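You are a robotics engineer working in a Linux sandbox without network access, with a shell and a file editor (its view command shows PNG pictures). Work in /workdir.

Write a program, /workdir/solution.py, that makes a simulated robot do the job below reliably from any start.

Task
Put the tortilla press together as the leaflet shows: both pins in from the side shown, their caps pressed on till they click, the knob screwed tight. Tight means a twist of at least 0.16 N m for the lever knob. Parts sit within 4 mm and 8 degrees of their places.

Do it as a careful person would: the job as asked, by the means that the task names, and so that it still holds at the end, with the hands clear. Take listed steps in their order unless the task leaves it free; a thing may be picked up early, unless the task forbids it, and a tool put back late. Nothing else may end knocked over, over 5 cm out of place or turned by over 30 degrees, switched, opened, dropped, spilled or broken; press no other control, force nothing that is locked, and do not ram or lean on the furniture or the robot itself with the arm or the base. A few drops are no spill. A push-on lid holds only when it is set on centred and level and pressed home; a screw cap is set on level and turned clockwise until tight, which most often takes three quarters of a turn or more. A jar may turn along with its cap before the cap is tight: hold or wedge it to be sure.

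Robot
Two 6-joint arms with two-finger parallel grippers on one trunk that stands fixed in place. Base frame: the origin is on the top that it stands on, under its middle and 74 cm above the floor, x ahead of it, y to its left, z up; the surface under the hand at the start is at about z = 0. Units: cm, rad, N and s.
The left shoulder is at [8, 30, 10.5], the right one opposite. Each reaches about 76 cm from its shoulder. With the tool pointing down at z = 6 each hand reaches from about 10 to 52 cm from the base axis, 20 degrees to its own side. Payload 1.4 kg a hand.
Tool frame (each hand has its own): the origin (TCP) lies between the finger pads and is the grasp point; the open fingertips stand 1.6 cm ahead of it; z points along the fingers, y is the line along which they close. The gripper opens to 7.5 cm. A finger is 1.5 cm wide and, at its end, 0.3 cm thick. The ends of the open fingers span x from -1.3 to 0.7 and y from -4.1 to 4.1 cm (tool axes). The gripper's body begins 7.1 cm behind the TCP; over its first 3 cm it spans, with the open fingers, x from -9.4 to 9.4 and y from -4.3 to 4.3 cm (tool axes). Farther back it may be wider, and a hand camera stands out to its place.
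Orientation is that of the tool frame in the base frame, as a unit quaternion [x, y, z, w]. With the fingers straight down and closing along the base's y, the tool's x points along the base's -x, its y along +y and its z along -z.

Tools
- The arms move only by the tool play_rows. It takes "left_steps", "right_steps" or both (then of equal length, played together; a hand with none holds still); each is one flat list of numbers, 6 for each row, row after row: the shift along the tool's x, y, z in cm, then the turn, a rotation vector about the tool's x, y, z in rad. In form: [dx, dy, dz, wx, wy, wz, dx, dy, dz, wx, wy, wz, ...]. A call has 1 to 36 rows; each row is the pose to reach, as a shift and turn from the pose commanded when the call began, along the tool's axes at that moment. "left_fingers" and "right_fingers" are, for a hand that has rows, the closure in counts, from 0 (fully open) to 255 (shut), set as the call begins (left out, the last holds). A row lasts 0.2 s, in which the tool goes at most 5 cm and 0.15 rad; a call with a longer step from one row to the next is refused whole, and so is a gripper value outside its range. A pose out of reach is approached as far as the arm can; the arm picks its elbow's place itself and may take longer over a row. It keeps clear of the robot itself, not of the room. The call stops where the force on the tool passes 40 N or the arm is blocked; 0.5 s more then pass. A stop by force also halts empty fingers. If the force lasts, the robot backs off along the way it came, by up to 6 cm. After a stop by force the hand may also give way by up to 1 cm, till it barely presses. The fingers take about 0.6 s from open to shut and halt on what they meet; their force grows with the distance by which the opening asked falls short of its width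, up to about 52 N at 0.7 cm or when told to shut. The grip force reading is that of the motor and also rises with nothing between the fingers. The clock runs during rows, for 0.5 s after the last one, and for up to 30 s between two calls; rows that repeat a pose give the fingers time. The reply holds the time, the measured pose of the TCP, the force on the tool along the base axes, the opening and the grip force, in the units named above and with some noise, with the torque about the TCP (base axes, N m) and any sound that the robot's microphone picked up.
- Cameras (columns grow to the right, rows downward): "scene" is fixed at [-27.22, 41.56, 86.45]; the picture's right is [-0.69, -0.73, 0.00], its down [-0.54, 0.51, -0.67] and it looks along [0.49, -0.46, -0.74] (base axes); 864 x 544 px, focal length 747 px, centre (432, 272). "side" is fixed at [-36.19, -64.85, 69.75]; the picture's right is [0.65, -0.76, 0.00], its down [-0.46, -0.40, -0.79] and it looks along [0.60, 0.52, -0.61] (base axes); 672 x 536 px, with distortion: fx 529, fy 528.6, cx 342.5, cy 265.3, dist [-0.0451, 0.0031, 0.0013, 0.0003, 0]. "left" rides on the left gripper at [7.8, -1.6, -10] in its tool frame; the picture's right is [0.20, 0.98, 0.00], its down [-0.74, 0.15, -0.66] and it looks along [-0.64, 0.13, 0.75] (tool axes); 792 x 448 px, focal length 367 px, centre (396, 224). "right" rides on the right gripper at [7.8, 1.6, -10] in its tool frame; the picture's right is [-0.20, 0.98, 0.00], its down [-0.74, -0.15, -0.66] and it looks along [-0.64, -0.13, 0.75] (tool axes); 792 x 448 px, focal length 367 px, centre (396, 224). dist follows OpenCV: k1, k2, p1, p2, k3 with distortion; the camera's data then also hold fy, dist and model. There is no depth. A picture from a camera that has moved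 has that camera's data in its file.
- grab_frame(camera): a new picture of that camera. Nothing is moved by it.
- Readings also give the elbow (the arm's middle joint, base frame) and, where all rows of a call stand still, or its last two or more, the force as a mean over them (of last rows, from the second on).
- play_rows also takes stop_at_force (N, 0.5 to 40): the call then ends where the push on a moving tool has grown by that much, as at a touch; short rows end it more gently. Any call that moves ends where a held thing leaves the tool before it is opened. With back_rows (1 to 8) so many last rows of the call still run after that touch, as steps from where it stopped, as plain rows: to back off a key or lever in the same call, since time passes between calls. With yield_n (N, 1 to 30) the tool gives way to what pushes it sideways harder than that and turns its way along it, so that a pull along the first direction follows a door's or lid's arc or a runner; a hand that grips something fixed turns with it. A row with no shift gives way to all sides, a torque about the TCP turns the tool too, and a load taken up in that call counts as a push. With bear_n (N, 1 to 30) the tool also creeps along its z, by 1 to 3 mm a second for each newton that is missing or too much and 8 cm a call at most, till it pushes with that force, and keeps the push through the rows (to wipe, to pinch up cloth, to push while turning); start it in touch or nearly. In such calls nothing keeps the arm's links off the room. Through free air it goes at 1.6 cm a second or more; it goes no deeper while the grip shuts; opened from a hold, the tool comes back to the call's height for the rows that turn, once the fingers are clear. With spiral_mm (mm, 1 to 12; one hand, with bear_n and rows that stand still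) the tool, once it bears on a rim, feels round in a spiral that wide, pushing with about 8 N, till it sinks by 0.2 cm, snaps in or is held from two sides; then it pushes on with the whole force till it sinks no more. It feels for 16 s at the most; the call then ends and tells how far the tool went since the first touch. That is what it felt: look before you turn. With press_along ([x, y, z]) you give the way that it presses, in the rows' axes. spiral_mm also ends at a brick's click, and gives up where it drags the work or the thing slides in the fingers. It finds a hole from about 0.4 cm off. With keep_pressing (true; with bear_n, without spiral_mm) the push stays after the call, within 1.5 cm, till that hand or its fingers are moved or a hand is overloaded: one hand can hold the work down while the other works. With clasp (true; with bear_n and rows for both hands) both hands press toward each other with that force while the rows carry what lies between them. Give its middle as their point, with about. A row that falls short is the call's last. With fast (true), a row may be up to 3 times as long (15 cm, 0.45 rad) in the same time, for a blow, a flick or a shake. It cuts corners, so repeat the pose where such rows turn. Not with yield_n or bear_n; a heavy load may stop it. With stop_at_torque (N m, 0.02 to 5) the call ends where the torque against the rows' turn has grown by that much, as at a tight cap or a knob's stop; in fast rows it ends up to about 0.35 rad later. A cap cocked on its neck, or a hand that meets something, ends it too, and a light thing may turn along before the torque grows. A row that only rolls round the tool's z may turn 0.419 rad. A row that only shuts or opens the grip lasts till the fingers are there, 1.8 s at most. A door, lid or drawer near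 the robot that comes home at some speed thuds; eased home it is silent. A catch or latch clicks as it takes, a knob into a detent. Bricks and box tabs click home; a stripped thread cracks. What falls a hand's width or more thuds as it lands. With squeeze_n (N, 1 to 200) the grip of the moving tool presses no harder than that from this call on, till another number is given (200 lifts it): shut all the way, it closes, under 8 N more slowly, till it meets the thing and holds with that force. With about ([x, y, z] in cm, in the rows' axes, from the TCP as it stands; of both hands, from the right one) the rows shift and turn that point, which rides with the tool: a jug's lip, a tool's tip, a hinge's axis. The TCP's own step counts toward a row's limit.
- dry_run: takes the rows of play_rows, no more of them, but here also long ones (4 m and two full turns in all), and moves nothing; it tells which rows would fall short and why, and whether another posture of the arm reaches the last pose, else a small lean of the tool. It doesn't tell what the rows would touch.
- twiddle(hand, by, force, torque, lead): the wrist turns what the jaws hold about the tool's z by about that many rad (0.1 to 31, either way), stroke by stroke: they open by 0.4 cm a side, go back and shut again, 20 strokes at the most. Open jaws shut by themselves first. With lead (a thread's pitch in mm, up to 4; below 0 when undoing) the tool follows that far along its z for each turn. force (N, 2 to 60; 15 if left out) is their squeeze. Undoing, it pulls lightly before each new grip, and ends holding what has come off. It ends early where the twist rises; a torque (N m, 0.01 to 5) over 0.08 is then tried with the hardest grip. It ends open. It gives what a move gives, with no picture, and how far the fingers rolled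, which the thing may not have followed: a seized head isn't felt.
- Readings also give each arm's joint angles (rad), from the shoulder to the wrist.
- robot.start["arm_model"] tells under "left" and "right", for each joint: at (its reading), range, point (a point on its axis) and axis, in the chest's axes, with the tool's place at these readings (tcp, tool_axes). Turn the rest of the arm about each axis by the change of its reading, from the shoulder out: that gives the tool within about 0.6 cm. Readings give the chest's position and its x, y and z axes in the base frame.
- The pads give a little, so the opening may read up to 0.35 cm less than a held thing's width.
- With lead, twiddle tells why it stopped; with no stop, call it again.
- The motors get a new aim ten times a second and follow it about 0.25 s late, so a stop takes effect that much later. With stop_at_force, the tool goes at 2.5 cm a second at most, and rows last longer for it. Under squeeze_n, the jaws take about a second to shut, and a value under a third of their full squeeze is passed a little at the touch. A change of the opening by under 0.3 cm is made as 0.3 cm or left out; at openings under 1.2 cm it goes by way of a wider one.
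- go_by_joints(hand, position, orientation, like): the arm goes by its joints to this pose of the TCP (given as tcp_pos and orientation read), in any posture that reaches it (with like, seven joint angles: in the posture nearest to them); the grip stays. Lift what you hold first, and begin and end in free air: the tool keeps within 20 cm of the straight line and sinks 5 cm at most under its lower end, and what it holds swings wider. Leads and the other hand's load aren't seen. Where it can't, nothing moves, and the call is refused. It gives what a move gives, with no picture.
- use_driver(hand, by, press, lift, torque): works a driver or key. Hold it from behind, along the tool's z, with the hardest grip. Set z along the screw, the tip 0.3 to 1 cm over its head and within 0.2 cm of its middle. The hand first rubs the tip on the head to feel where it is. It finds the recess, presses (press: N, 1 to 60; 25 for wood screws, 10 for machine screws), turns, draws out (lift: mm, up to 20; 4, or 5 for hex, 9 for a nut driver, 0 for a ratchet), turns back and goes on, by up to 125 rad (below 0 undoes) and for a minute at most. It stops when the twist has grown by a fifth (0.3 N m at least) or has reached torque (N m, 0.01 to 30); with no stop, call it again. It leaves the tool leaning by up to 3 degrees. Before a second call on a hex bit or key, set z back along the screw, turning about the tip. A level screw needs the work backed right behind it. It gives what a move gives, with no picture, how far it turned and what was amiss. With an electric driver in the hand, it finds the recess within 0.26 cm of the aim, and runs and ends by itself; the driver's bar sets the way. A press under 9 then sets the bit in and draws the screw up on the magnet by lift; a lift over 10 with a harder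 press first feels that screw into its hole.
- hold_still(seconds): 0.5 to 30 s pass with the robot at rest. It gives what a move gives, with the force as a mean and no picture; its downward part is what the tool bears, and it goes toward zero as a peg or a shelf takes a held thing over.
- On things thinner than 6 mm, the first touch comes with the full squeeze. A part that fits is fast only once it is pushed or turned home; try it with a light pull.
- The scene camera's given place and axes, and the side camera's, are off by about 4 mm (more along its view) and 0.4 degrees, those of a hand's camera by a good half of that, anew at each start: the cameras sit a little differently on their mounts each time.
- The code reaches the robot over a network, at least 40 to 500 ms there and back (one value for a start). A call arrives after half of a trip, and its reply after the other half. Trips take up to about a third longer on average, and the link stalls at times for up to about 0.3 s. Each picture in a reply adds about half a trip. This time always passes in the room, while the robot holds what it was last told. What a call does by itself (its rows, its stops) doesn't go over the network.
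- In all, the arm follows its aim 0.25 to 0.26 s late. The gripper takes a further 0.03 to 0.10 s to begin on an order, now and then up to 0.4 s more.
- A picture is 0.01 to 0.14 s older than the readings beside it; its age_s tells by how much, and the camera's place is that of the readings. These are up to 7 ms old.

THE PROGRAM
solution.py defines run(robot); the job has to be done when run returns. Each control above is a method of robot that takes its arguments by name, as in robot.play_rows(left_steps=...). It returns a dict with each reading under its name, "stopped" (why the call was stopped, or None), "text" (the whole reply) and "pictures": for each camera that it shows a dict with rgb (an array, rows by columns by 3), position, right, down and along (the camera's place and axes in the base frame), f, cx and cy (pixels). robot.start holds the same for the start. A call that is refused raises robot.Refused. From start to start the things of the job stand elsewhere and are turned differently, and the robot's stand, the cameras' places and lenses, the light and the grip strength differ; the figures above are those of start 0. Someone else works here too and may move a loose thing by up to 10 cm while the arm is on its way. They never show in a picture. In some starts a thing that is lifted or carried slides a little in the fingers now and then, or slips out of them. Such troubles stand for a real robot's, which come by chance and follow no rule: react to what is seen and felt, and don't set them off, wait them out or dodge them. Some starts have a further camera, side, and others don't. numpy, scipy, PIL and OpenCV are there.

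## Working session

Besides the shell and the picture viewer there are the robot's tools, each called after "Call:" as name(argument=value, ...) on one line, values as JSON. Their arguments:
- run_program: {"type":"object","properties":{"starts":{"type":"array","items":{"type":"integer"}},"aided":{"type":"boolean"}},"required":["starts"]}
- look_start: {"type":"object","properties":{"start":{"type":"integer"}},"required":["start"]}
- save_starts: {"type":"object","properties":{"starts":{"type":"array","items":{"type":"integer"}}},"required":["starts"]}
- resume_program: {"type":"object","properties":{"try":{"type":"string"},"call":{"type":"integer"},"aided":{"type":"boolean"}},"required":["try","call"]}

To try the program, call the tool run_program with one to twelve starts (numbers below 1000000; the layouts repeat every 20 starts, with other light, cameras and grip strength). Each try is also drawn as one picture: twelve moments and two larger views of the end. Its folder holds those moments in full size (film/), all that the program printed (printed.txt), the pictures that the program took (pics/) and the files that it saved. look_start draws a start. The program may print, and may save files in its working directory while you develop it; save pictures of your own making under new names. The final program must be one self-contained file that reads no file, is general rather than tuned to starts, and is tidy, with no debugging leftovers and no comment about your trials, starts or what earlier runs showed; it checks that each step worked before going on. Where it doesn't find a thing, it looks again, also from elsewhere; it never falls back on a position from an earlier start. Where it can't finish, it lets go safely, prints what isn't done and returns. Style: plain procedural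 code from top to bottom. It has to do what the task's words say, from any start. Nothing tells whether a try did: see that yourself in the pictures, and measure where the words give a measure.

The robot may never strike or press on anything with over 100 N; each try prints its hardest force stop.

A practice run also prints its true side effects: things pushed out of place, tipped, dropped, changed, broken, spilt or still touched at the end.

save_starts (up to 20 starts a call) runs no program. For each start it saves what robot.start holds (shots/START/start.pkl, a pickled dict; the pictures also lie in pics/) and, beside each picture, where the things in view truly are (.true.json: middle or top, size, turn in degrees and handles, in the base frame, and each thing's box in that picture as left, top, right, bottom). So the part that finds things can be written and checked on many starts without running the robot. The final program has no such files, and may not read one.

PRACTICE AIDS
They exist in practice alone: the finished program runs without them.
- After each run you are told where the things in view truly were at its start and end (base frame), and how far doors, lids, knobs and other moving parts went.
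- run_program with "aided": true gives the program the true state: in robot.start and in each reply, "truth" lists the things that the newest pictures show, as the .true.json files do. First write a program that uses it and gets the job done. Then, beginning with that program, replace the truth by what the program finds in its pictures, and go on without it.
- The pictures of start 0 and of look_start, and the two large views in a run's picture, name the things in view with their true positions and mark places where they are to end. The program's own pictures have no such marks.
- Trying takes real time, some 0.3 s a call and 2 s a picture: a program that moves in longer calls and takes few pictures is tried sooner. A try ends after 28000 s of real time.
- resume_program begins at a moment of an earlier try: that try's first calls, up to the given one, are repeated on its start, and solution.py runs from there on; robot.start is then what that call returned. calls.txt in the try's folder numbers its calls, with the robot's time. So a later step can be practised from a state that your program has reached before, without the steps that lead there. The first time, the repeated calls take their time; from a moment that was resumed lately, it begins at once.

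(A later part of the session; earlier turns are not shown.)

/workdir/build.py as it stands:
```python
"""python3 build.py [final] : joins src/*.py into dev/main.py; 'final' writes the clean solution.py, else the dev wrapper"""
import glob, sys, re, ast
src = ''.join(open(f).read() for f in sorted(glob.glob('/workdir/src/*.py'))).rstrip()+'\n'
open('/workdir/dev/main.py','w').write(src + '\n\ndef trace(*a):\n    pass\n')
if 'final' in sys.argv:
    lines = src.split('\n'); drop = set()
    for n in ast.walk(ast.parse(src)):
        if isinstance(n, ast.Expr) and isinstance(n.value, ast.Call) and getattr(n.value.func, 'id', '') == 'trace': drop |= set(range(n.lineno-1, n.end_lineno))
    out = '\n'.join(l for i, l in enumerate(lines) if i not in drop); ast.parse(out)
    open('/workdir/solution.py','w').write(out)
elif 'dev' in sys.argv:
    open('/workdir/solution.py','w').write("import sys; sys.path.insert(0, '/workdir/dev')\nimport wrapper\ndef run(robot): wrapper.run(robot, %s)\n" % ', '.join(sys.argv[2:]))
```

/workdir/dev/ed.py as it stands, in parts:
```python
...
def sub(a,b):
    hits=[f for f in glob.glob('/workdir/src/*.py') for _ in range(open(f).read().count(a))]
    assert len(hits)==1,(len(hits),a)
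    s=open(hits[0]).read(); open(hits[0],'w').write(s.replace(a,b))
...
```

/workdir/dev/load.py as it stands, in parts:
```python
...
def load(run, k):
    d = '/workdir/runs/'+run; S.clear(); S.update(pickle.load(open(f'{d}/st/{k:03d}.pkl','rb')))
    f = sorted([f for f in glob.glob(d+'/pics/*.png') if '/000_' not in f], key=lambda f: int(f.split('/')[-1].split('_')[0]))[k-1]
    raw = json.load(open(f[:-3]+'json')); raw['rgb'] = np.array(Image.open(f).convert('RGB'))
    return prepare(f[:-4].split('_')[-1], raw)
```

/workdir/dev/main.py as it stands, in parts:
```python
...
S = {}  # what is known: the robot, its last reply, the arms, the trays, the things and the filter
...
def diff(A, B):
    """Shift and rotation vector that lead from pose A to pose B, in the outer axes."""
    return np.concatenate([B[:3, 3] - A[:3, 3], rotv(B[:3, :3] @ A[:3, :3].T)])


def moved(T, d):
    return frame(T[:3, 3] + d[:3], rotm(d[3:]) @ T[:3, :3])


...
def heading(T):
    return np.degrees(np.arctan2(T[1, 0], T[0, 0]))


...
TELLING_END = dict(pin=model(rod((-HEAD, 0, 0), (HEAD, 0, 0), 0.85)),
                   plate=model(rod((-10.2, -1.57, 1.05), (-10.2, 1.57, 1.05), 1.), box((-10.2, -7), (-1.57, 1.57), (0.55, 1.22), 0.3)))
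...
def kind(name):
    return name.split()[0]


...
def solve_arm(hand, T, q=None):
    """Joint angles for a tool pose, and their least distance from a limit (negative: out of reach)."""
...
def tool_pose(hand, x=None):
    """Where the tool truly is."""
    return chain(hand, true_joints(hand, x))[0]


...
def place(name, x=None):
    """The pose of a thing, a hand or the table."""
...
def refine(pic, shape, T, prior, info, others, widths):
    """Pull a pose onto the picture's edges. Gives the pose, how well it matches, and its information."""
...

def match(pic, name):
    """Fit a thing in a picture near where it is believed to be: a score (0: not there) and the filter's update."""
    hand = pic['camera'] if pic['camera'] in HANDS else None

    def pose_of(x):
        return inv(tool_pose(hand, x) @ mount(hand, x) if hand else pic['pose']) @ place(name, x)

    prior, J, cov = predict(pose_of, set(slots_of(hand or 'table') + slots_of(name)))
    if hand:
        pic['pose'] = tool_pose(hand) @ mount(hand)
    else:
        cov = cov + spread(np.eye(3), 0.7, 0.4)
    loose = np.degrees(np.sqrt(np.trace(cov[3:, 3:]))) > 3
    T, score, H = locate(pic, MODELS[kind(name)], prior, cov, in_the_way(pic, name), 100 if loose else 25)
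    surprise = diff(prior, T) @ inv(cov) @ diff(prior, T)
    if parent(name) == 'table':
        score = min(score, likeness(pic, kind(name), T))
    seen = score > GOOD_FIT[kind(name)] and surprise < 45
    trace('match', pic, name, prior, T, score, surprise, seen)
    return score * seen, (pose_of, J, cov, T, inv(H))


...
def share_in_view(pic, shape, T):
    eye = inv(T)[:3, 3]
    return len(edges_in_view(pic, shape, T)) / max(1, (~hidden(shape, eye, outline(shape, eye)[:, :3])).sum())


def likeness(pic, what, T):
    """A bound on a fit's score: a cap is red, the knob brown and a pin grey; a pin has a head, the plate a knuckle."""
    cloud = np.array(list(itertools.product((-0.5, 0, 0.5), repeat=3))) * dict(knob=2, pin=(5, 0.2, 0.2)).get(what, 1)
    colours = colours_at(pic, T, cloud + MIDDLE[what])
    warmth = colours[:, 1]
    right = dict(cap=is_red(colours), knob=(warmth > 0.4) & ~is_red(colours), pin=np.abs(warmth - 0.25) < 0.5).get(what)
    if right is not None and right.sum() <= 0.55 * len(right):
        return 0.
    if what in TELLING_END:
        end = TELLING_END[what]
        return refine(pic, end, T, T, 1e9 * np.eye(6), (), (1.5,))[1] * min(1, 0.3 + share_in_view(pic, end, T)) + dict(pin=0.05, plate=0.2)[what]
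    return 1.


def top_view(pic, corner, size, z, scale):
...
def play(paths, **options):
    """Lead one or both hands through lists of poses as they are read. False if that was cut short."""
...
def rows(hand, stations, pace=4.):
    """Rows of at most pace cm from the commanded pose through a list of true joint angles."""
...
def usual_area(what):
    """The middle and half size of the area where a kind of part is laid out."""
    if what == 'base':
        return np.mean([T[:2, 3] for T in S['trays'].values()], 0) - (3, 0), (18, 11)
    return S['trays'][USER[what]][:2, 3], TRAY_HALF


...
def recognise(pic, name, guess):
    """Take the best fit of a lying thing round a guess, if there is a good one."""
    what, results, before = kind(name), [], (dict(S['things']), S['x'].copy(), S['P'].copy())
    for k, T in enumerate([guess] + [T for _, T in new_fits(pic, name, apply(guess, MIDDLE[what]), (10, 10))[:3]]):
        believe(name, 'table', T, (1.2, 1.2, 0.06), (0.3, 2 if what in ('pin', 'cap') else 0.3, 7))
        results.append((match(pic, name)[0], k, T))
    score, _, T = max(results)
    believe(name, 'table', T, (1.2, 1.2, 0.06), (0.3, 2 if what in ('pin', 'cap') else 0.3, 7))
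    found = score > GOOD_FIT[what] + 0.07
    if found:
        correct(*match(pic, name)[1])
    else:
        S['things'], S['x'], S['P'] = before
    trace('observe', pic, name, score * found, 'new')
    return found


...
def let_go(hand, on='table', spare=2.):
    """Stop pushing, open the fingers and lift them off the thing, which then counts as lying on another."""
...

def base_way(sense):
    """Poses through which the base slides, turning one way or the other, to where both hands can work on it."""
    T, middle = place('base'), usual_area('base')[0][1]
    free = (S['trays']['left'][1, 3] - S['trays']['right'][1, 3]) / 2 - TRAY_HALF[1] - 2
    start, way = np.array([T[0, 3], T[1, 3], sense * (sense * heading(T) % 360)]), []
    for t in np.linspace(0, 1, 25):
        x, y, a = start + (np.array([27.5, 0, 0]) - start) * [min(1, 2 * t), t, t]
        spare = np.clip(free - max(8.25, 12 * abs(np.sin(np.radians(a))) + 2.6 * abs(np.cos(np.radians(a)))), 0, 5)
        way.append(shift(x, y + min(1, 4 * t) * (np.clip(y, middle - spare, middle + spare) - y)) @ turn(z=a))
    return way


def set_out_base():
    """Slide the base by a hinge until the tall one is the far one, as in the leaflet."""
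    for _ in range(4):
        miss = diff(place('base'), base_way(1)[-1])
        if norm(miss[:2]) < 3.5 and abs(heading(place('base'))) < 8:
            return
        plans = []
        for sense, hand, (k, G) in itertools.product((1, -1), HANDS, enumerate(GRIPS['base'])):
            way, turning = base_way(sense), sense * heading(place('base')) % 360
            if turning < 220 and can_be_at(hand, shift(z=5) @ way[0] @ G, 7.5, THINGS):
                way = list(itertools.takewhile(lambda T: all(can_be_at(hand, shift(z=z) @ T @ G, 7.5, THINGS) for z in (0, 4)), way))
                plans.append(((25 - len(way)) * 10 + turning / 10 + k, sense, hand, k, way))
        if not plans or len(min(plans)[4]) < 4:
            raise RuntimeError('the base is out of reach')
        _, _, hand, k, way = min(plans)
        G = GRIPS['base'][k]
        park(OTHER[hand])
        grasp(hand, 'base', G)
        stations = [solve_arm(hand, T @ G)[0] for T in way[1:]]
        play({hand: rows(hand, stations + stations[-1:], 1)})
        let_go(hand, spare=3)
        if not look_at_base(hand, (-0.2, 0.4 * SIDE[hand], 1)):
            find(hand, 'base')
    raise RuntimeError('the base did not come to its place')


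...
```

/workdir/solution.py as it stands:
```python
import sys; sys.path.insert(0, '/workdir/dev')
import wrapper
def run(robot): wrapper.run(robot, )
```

```bash
cd /workdir; cat dev/wrapper.py; grep -n -B12 -m1 TROUBLE runs/012_start19/log.txt | cut -c1-220
```

```text
"""Development harness: logging, overlays, checkpoints."""
import glob, os, pickle, time, types, traceback, importlib.util, shutil
import numpy as np, cv2
import main as M
from main import *
np.set_printoptions(precision=2, suppress=True, linewidth=220, floatmode='fixed')
NAMES = {'base':'press base','plate':'upper press plate','lever':'press lever','pin':'hinge pin','cap':'pin cap','knob':'lever knob'}
CENTRE = {'base':(.1,0,3.9),'plate':(-1.475,0,1.65),'lever':(-11.3,0,.52),'pin':(3.34,0,0),'cap':(0,0,0),'knob':(0,0,1.9)}
W = dict(calls=0, truth=[], m=[], pic=0, log=None, stop=None, last=None)
class Done(Exception): pass
def fmt(a):
    if isinstance(a, np.ndarray): return '['+' '.join('%.2f'%v for v in a.ravel())+']'
    return '%.2f'%a if isinstance(a, (float, np.floating)) else str(a)
def say(*a):
    if W['log'] is None: W['log'] = open('log.txt', 'w')
    print('%d %.0fs' % (W['calls'], S.get('reply', {}).get('time', 0)), *map(fmt, a), file=W['log'], flush=True)
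def err(name):
    c = apply(place(name), CENTRE[kind(name)]); ts = [t for t in W['truth'] if t['name']==NAMES[kind(name)]]
    if not ts: return ''
    t = min(ts, key=lambda t: norm(c-t['centre']))
    return 'err'+fmt(c-t['centre']) + (' yaw %.1f' % wrap(heading(place(name))-t['yaw']-90) if kind(name) in ('base','plate','lever') else '')
def overlay(pic, name, T, colour):
    if W['last'] is not pic: W['last'] = pic; W['im'] = cv2.resize(pic['rgb'][..., ::-1], None, fx=2, fy=2, interpolation=cv2.INTER_CUBIC)
    e = edges_in_view(pic, MODELS[kind(name)], T, in_the_way(pic, name))
    for u, v in (project(pic, apply(T, e[:, :3]))+.5)*2-.5: cv2.circle(W['im'], (int(round(u)), int(round(v))), 1, colour, -1)
    os.makedirs('ov', exist_ok=True); cv2.imwrite('ov/%03d.jpg' % W['pic'], W['im'])
def trace(what, *a):
    if what == 'match': W['m'].append(a)
    elif what == 'observe':
        pic, name, score, how = a; m = W['m'][-1 if how else 0]
        d = diff(m[2], m[3])
        say(' obs p%d'%W['pic'], pic['camera'][0], name, '/'.join('%.2f'%x[4] for x in W['m']), {True:'LOOSE',False:''}.get(how, how), '' if score and name in S['things'] else 'UNSEEN', 'sur %.0f'%m[5], 'd %.2f %.1f'%(norm(d[:3]), np.degrees(norm(d[3:]))), 'r %.0f'%norm(apply(m[3], MIDDLE[kind(name)])), err(name) if name in S['things'] else '')
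        overlay(pic, name, m[3], (0,255,0) if score and name in S['things'] else (0,0,255)); W['m'] = []
    elif what == 'play':
        part, options, r = a
        extra = [l for l in r['text'].split('\n') if not l.startswith(('left_','right_','time','chest','stops so far')) and 'joints allow' not in l]
        if extra or r['stopped']: say('  play', list(part), options, extra)
    elif what == 'settle': say('  settle', a[0][0], a[1][:3], 'ang %.1f' % np.degrees(norm(a[1][3:]))) if W.get('verbose') else None
    elif what == 'fingers': say(' fingers', a[0], a[1], a[2][:3], np.degrees(a[2][3:]))
    elif what == 'grasp': say(' grasp', a[0], a[1], a[2][:3], np.degrees(a[2][3:]), 'gap', gap(a[0]), S['reply'][a[0]+'_finger_force'])
    elif what == 'truth': say(' truth', [(t['centre'], t['yaw']) for t in W['truth'] if t['name']==NAMES[a[0]]])
    elif what == 'stage':
        say('STAGE', a[0], 'wall %.0f cpu %.0f' % (time.time()-W['t0'], time.process_time()))
        pickle.dump(dict(S={k: (v if k!='reply' else {x: y for x, y in v.items() if x!='pictures'}) for k, v in S.items() if k not in ('robot','album')}, stage=a[0], calls=W['calls']), open('ck_%03d.pkl' % W['calls'], 'wb'))
        if a[0] == W['stop']: raise Done
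    else: say(*a)
def proxy(robot):
    p = types.SimpleNamespace(start=robot.start, Refused=robot.Refused)
    def wrap_(n):
        def f(**k):
            if n == 'grab_frame' and k['camera'] in HANDS and W.get('states', True):
                os.makedirs('st', exist_ok=True); pickle.dump({k_: (v if k_!='reply' else {x: y for x, y in v.items() if x!='pictures'}) for k_, v in S.items() if k_ not in ('robot','album')}, open('st/%03d.pkl' % (W['pic']+1), 'wb'))
            W['calls'] += 1; r = getattr(robot, n)(**k)
            if n == 'grab_frame': W['pic'] += 1
            if r.get('truth'): W['truth'] = r['truth']
            if n not in ('grab_frame', 'play_rows'): trace('play', {n: 0}, k, r)
            return r
        return f
    for n in ('play_rows','grab_frame','hold_still','twiddle','dry_run','go_by_joints'): setattr(p, n, wrap_(n))
    return p
def run(robot, stop=None, resume=None, script=None, verbose=False):
    W.update(stop=stop, t0=time.time(), verbose=verbose); M.trace = stage_trace; p = proxy(robot)
    try:
        if resume:
            c = pickle.load(open('/workdir/runs/'+resume, 'rb')); S.clear(); S.update(c['S'], robot=p, album=[]); S.setdefault('lost', {}); W['calls'] = c['calls']
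            if stop or not script: M.work_through(M.STEPS[[s[0] for s in M.STEPS].index(c['stage']):])
        else: M.run(p)
        if not script: stage_trace('stage', 'end')
    except Done: pass
    except Exception: say(traceback.format_exc()); print('CRASH', traceback.format_exc()[-600:]); return
    if script:
        try: exec(open('/workdir/dev/'+script).read(), dict(vars(M), say=say, W=W))
        except Exception: say(traceback.format_exc()); print('CRASH', traceback.format_exc()[-600:])
def stage_trace(what, *a):
    if what == 'stage': M.take_in(S['robot'].hold_still(seconds=0.5))
    trace(what, *a)
19-29 54s  obs p19 s plate 0.54   sur 5 d 1.64 0.5 r 206 err[0.37 0.39 0.05] yaw 0.0
20-29 54s  obs p19 s lever 0.33  UNSEEN sur 0 d 0.34 0.1 r 174 err[0.49 0.49 -0.08] yaw -0.6
21-30 57s STAGE set the base out wall 98 cpu 20
22-32 61s  obs p20 l base 0.67/0.67   sur 6 d 0.52 0.5 r 24 err[0.32 0.54 0.02] yaw -0.1
23-34 64s  obs p21 l base 0.69/0.69   sur 1 d 0.08 0.0 r 23 err[0.30 0.48 0.02] yaw -0.1
24-38 72s  grasp left base [-0.02 -0.05 -0.10] [0.17 -0.09 0.20] gap 5.30 50.90
25-45 88s  fingers left 0.62 [-0.12 -0.14 0.00] [0.41 0.06 0.11]
26-45 88s  obs p22 l base 0.65/0.65   sur 5 d 0.41 0.7 r 27 err[0.67 1.05 0.02] yaw -0.1
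27-46 90s STAGE fit the plate wall 151 cpu 23
28-48 94s  obs p23 l plate 0.20/0.20  UNSEEN sur 9 d 0.46 0.7 r 20 err[0.21 0.49 0.02] yaw 0.4
29-51 99s  fingers left 0.63 [-0.11 -0.14 0.00] [0.42 0.05 0.12]
30-51 99s  obs p24 l plate 0.76/0.76/0.29/0.29/0.76 new  sur 6 d 0.37 1.0 r 24 err[0.22 -0.47 0.02] yaw -0.1
31:51 99s TROUBLE the plate had moved
```

```bash
cd /workdir/dev; cat ed.py load.py; python3 - <<'E'
from ed import *
sub('''def match(pic, name):''','''def match(pic, name, new=False):''')
sub('''score = min(score, likeness(pic, kind(name), T))''','''score = min(score, likeness(pic, kind(name), T, new))''')
sub('''def likeness(pic, what, T):''','''def likeness(pic, what, T, new=True):''')
sub('''    if what in TELLING_END:
        end = TELLING_END[what]
        return refine(pic, end, T, T, 1e9 * np.eye(6), (), (1.5,))[1] * min(1, 0.3 + share_in_view(pic, end, T)) + dict(pin=0.05, plate=0.2)[what]
''','''    if what in TELLING_END:
        share = share_in_view(pic, TELLING_END[what], T)
        if new or share > 0.6:
            score = refine(pic, TELLING_END[what], T, T, 1e9 * np.eye(6), (), (1.5,))[1]
            return score * min(1, 0.3 + share) + dict(pin=0.05, plate=0.2)[what]
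''')
sub('''results.append((match(pic, name)[0], k, T))''','''results.append((match(pic, name, new=True)[0], k, T))''')
E
cd ..; python3 build.py dev; grep -v fingers runs/012_start29/log.txt | cut -c1-170 | sed -n 1,60p; grep -B8 -m1 TROUBLE runs/012_start13/log.txt | cut -c1-170
```

```text
import glob,re
def sub(a,b):
    hits=[f for f in glob.glob('/workdir/src/*.py') for _ in range(open(f).read().count(a))]
    assert len(hits)==1,(len(hits),a)
    s=open(hits[0]).read(); open(hits[0],'w').write(s.replace(a,b))
def fn(name,new):
    """replace a whole top-level function"""
    for f in glob.glob('/workdir/src/*.py'):
        s=open(f).read(); m=re.search(r'^def '+name+r'\(.*?(?=\n\n\n|\n*\Z)',s,re.S|re.M)
        if m: open(f,'w').write((s[:m.start()]+new.strip('\n')+s[m.end():]).replace('\n\n\n\n\n\n','\n\n\n')); return
    raise KeyError(name)
import pickle, json, glob
from PIL import Image
from main import *
np.set_printoptions(precision=2, suppress=True, linewidth=200)
def load(run, k):
    d = '/workdir/runs/'+run; S.clear(); S.update(pickle.load(open(f'{d}/st/{k:03d}.pkl','rb')))
    f = sorted([f for f in glob.glob(d+'/pics/*.png') if '/000_' not in f], key=lambda f: int(f.split('/')[-1].split('_')[0]))[k-1]
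    raw = json.load(open(f[:-3]+'json')); raw['rgb'] = np.array(Image.open(f).convert('RGB'))
    return prepare(f[:-4].split('_')[-1], raw)
1 1s STAGE find the base wall 1 cpu 1
7 6s  obs p5 r base 0.67/0.67/0.35/0.43/0.67 new  sur 1 d 1.57 3.5 r 27 err[-0.50 -0.32 -0.00] yaw 1.6
9 14s  obs p6 r base 0.69/0.69   sur 5 d 0.69 0.8 r 27 err[-0.02 -0.30 0.00] yaw -0.8
11 18s  obs p7 r base 0.60/0.60   sur 2 d 0.16 0.4 r 28 err[-0.04 -0.28 0.00] yaw 0.1
14 25s  obs p8 l base 0.63/0.63   sur 1 d 0.85 2.1 r 28 err[0.14 -0.49 0.00] yaw -0.4
16 30s  obs p9 l base 0.58/0.58   sur 4 d 0.44 0.5 r 27 err[0.12 -0.47 0.00] yaw -0.2
20 36s  obs p12 l plate 0.65/0.65/0.27/0.65/0.65 new  sur 2 d 0.06 1.0 r 24 err[0.61 -0.55 0.05] yaw -1.3
24 43s  obs p15 r lever 0.72/0.72/0.37/0.72/0.72 new  sur 2 d 0.94 1.1 r 25 err[-0.36 -0.60 -0.03] yaw 0.6
28 49s  obs p18 r knob 0.56/0.56/0.19/0.00/0.56 new  sur 3 d 1.03 1.7 r 19 err[-0.91 -0.71 0.03]
29 49s  obs p19 s base 0.59   sur 1 d 0.65 0.2 r 110 err[0.16 -0.46 -0.01] yaw 0.0
29 49s  obs p19 s plate 0.60   sur 4 d 0.98 0.9 r 100 err[0.59 -0.46 0.05] yaw -1.1
29 49s  obs p19 s lever 0.59   sur 2 d 0.62 0.6 r 120 err[-0.26 -0.46 -0.05] yaw 0.8
30 54s STAGE set the base out wall 103 cpu 23
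33 60s  obs p20 r base 0.68/0.68   sur 1 d 0.23 0.3 r 25 err[0.03 -0.30 -0.01] yaw 0.2
35 64s  obs p21 r base 0.67/0.68   sur 5 d 0.14 0.1 r 24 err[0.01 -0.26 -0.01] yaw 0.2
39 72s  grasp right base [-0.11 -0.03 -0.03] [0.14 -0.11 -0.02] gap 5.30 50.20
46 90s  obs p22 r base 0.68/0.68   sur 6 d 0.73 0.3 r 26 err[-0.25 0.23 0.03] yaw 0.3
49 98s  obs p23 l base 0.66/0.66   sur 5 d 0.65 0.9 r 25 err[-0.17 0.09 0.05] yaw -0.0
51 101s  obs p24 l base 0.65/0.65   sur 1 d 0.07 0.1 r 24 err[-0.15 0.08 0.05] yaw -0.0
55 109s  grasp left base [0.03 0.05 0.11] [-0.11 0.03 0.00] gap 5.30 50.30
62 124s  obs p25 l base 0.62/0.62   sur 1 d 0.57 0.8 r 27 err[0.25 0.09 -0.00] yaw 0.1
64 129s  obs p26 l base 0.64/0.64   sur 5 d 0.30 0.4 r 25 err[0.17 -0.01 0.00] yaw 0.1
66 132s  obs p27 l base 0.64/0.64   sur 12 d 0.19 0.2 r 23 err[0.08 -0.09 0.01] yaw 0.0
70 140s  grasp left base [0.02 -0.11 0.02] [0.03 -0.10 0.14] gap 5.30 49.70
78 157s  obs p28 l base 0.63/0.63   sur 2 d 0.71 0.9 r 27 err[0.35 -0.01 0.01] yaw -0.4
80 163s  obs p29 l base 0.64/0.64   sur 6 d 0.34 0.6 r 25 err[0.27 -0.09 0.01] yaw -0.4
82 166s  obs p30 l base 0.63/0.63   sur 8 d 0.17 0.2 r 23 err[0.21 -0.16 0.01] yaw -0.4
86 174s  grasp left base [0.02 0.00 -0.10] [0.08 -0.14 0.18] gap 5.30 49.90
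93 190s  obs p31 l base 0.60/0.60   sur 0 d 0.26 0.6 r 27 err[0.26 -0.10 0.01] yaw -0.4
93 190s TROUBLE the base did not come to its place
96 193s  obs p32 l base 0.61/0.60   sur 4 d 0.19 0.3 r 27 err[0.34 -0.09 0.00] yaw -0.3
97 196s STAGE fit the plate wall 322 cpu 37
100 202s  obs p33 l plate 0.70/0.69   sur 11 d 0.67 0.8 r 20 err[0.28 -0.45 -0.02] yaw -0.6
102 204s  obs p34 l plate 0.71/0.71   sur 7 d 0.15 0.2 r 17 err[0.25 -0.51 -0.03] yaw -0.7
106 212s  grasp left plate [-0.02 -0.07 -0.04] [0.08 -0.04 0.13] gap 1.18 50.20
108 214s  obs p35 l plate 0.75/0.75   sur 0 d 0.08 0.2 r 15 err[0.14 -0.47 -0.07] yaw -0.7
117 232s  obs p36 l plate 0.20/0.20  UNSEEN sur 8 d 0.49 0.6 r 21 err[0.03 -0.52 0.05] yaw -0.7
120 237s  obs p37 l plate 0.63/0.63/0.35/0.34/0.63 new  sur 6 d 0.49 0.8 r 24 err[0.34 -0.39 0.00] yaw -0.9
120 237s TROUBLE the plate had moved
123 244s  obs p38 l base 0.60/0.60   sur 6 d 0.42 0.5 r 27 err[0.24 -0.15 0.05] yaw -0.4
125 248s  obs p39 l plate 0.20/0.20  UNSEEN sur 11 d 0.56 0.7 r 19 err[0.34 -0.37 -0.03] yaw -0.9
128 252s  obs p40 l plate 0.63/0.63/0.35/0.35/0.63 new  sur 3 d 0.40 0.7 r 25 err[0.32 -0.28 -0.06] yaw -0.9
128 252s TROUBLE the plate had moved
131 259s  obs p41 l base 0.62/0.62   sur 2 d 0.29 0.4 r 27 err[0.24 -0.15 0.08] yaw -0.4
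133 262s  obs p42 l plate 0.20/0.20  UNSEEN sur 4 d 0.35 0.4 r 20 err[0.29 -0.27 -0.07] yaw -0.9
136 267s  obs p43 l plate 0.65/0.65/0.33/0.32/0.65 new  sur 2 d 0.31 0.7 r 24 err[0.24 -0.35 -0.08] yaw -0.9
136 267s TROUBLE the plate had moved
139 274s  obs p44 l base 0.60/0.61   sur 1 d 0.18 0.2 r 27 err[0.25 -0.22 0.07] yaw -0.5
141 278s  obs p45 l plate 0.20/0.20  UNSEEN sur 2 d 0.19 0.3 r 20 err[0.25 -0.34 -0.08] yaw -0.9
144 283s  obs p46 l plate 0.66/0.66/0.35/0.32/0.66 new  sur 4 d 0.36 0.7 r 24 err[0.24 -0.38 0.01] yaw -0.6
144 283s TROUBLE the plate had moved
147 291s  obs p47 l base 0.62/0.62   sur 2 d 0.27 0.4 r 26 err[0.23 -0.22 0.09] yaw -0.5
149 297s STAGE end wall 449 cpu 58
33 64s  obs p20 r base 0.67/0.67   sur 2 d 0.30 0.5 r 25 err[0.03 -0.06 0.02] yaw -0.6
35 66s  obs p21 r base 0.67/0.67   sur 1 d 0.05 0.1 r 23 err[0.01 -0.07 0.03] yaw -0.6
39 75s  grasp right base [-0.07 0.01 0.05] [-0.15 -0.22 0.21] gap 5.29 53.70
46 90s  fingers right 0.62 [-0.14 0.33 -0.13] [-0.29 -0.10 -0.05]
46 90s  obs p22 r base 0.67/0.67   sur 5 d 0.40 2.0 r 27 err[-0.07 -0.09 0.03] yaw -0.6
49 98s  obs p23 l base 0.10/0.15  UNSEEN sur 3 d 0.40 0.7 r 25 err[9.13 -1.19 0.03] yaw -4.6
52 105s  fingers left 0.67 [0.15 0.06 0.18] [0.16 0.19 0.22]
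52 105s  obs p24 l base 0.11/0.64/0.27/0.39/0.64 new  sur 5 d 0.47 0.9 r 23 err[0.16 0.18 0.03] yaw -0.5
52 105s TROUBLE the base had moved
```

```bash
cd /workdir/dev; export OMP_NUM_THREADS=1; python3 - <<'E'
from load import *
for k in (20,23,26,29,32):
    load('012_start29',k); print(k, place('base')[:3,3], heading(place('base')), base_way(1)[-1][:3,3], [ (T[:2,3],heading(T)) for T in S['trays'].values()])
for run,k in (('012_start19',23),('012_start29',36),('012_start29',39)):
    pic=load(run,k); print(match(pic,'plate')[0])
E
```

```text
20 [41.11 -5.61 -0.01] 71.16740955484843 [27.5 -0.5  0. ] [(array([36.5, 24.5]), np.float64(1.5000000000000002)), (array([ 34. , -35.5]), np.float64(-1.5000000000000002))]
23 [27.63 -6.27  0.03] -1.7458133417134138 [27.5 -0.5  0. ] [(array([36.5, 24.5]), np.float64(1.5000000000000002)), (array([ 34. , -35.5]), np.float64(-1.5000000000000002))]
26 [27.95 -4.31 -0.  ] -4.890847855502794 [27.5 -0.5  0. ] [(array([36.5, 24.5]), np.float64(1.5000000000000002)), (array([ 34. , -35.5]), np.float64(-1.5000000000000002))]
29 [28.15 -4.2   0.01] -3.4225828379084247 [27.5 -0.5  0. ] [(array([36.5, 24.5]), np.float64(1.5000000000000002)), (array([ 34. , -35.5]), np.float64(-1.5000000000000002))]
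32 [27.86 -3.69  0.01] -4.414687501753785 [27.5 -0.5  0. ] [(array([36.5, 24.5]), np.float64(1.5000000000000002)), (array([ 34. , -35.5]), np.float64(-1.5000000000000002))]
0.7386258164711706
0.7013693825201338
0.7128552599300183
```

```bash
cd /workdir/dev; export OMP_NUM_THREADS=1; python3 - <<'E'
from ed import *
sub('''        miss = diff(place('base'), base_way(1)[-1])
        if norm(miss[:2]) < 3.5 and abs(heading(place('base'))) < 8:
            return
''','''        x, y, _ = place('base')[:3, 3]
        if abs(x - WORK_X) < 3 and abs(y) < 8.5 and abs(y - usual_area('base')[0][1]) < 6.5 and abs(heading(place('base'))) < 8:
            return
''')
sub('np.array([27.5, 0, 0])','np.array([WORK_X, 0, 0])')
sub('''def base_way(sense):''','''WORK_X = 27.5


def base_way(sense):''')
sub('''        play({hand: rows(hand, stations + stations[-1:], 1)})
        let_go(hand, spare=3)
''','''        if play({hand: rows(hand, stations + stations[-1:], 1)}):
            beyond, margin = solve_arm(hand, moved(way[-1] @ G, diff(tool_pose(hand), way[-1] @ G) * (0.8, 0.8, 0, 0, 0, 0.8)))
            if margin > 0 and norm(beyond - stations[-1]) < 0.4:
                play({hand: rows(hand, [beyond, beyond], 1)})
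        let_go(hand, spare=3)
''')
E
cd ..; python3 build.py dev; cd dev; python3 mock.py 9 | tail -3
```

```text
The press is put together.
9 {'pics': 86, 'rows': 2260, 'calls': 256, 'strokes': 3} cpu 31 base [27.5 -0.6] baser platel platel pin 1r cap 1l [l m0.86 d13 c6.1] [r m0.38 d6 c6.1] leverr pin 2r cap 2l [l m0.86 d10 c6.1] [r m0.55 d5 c6.1] knobr steady 5.0
```

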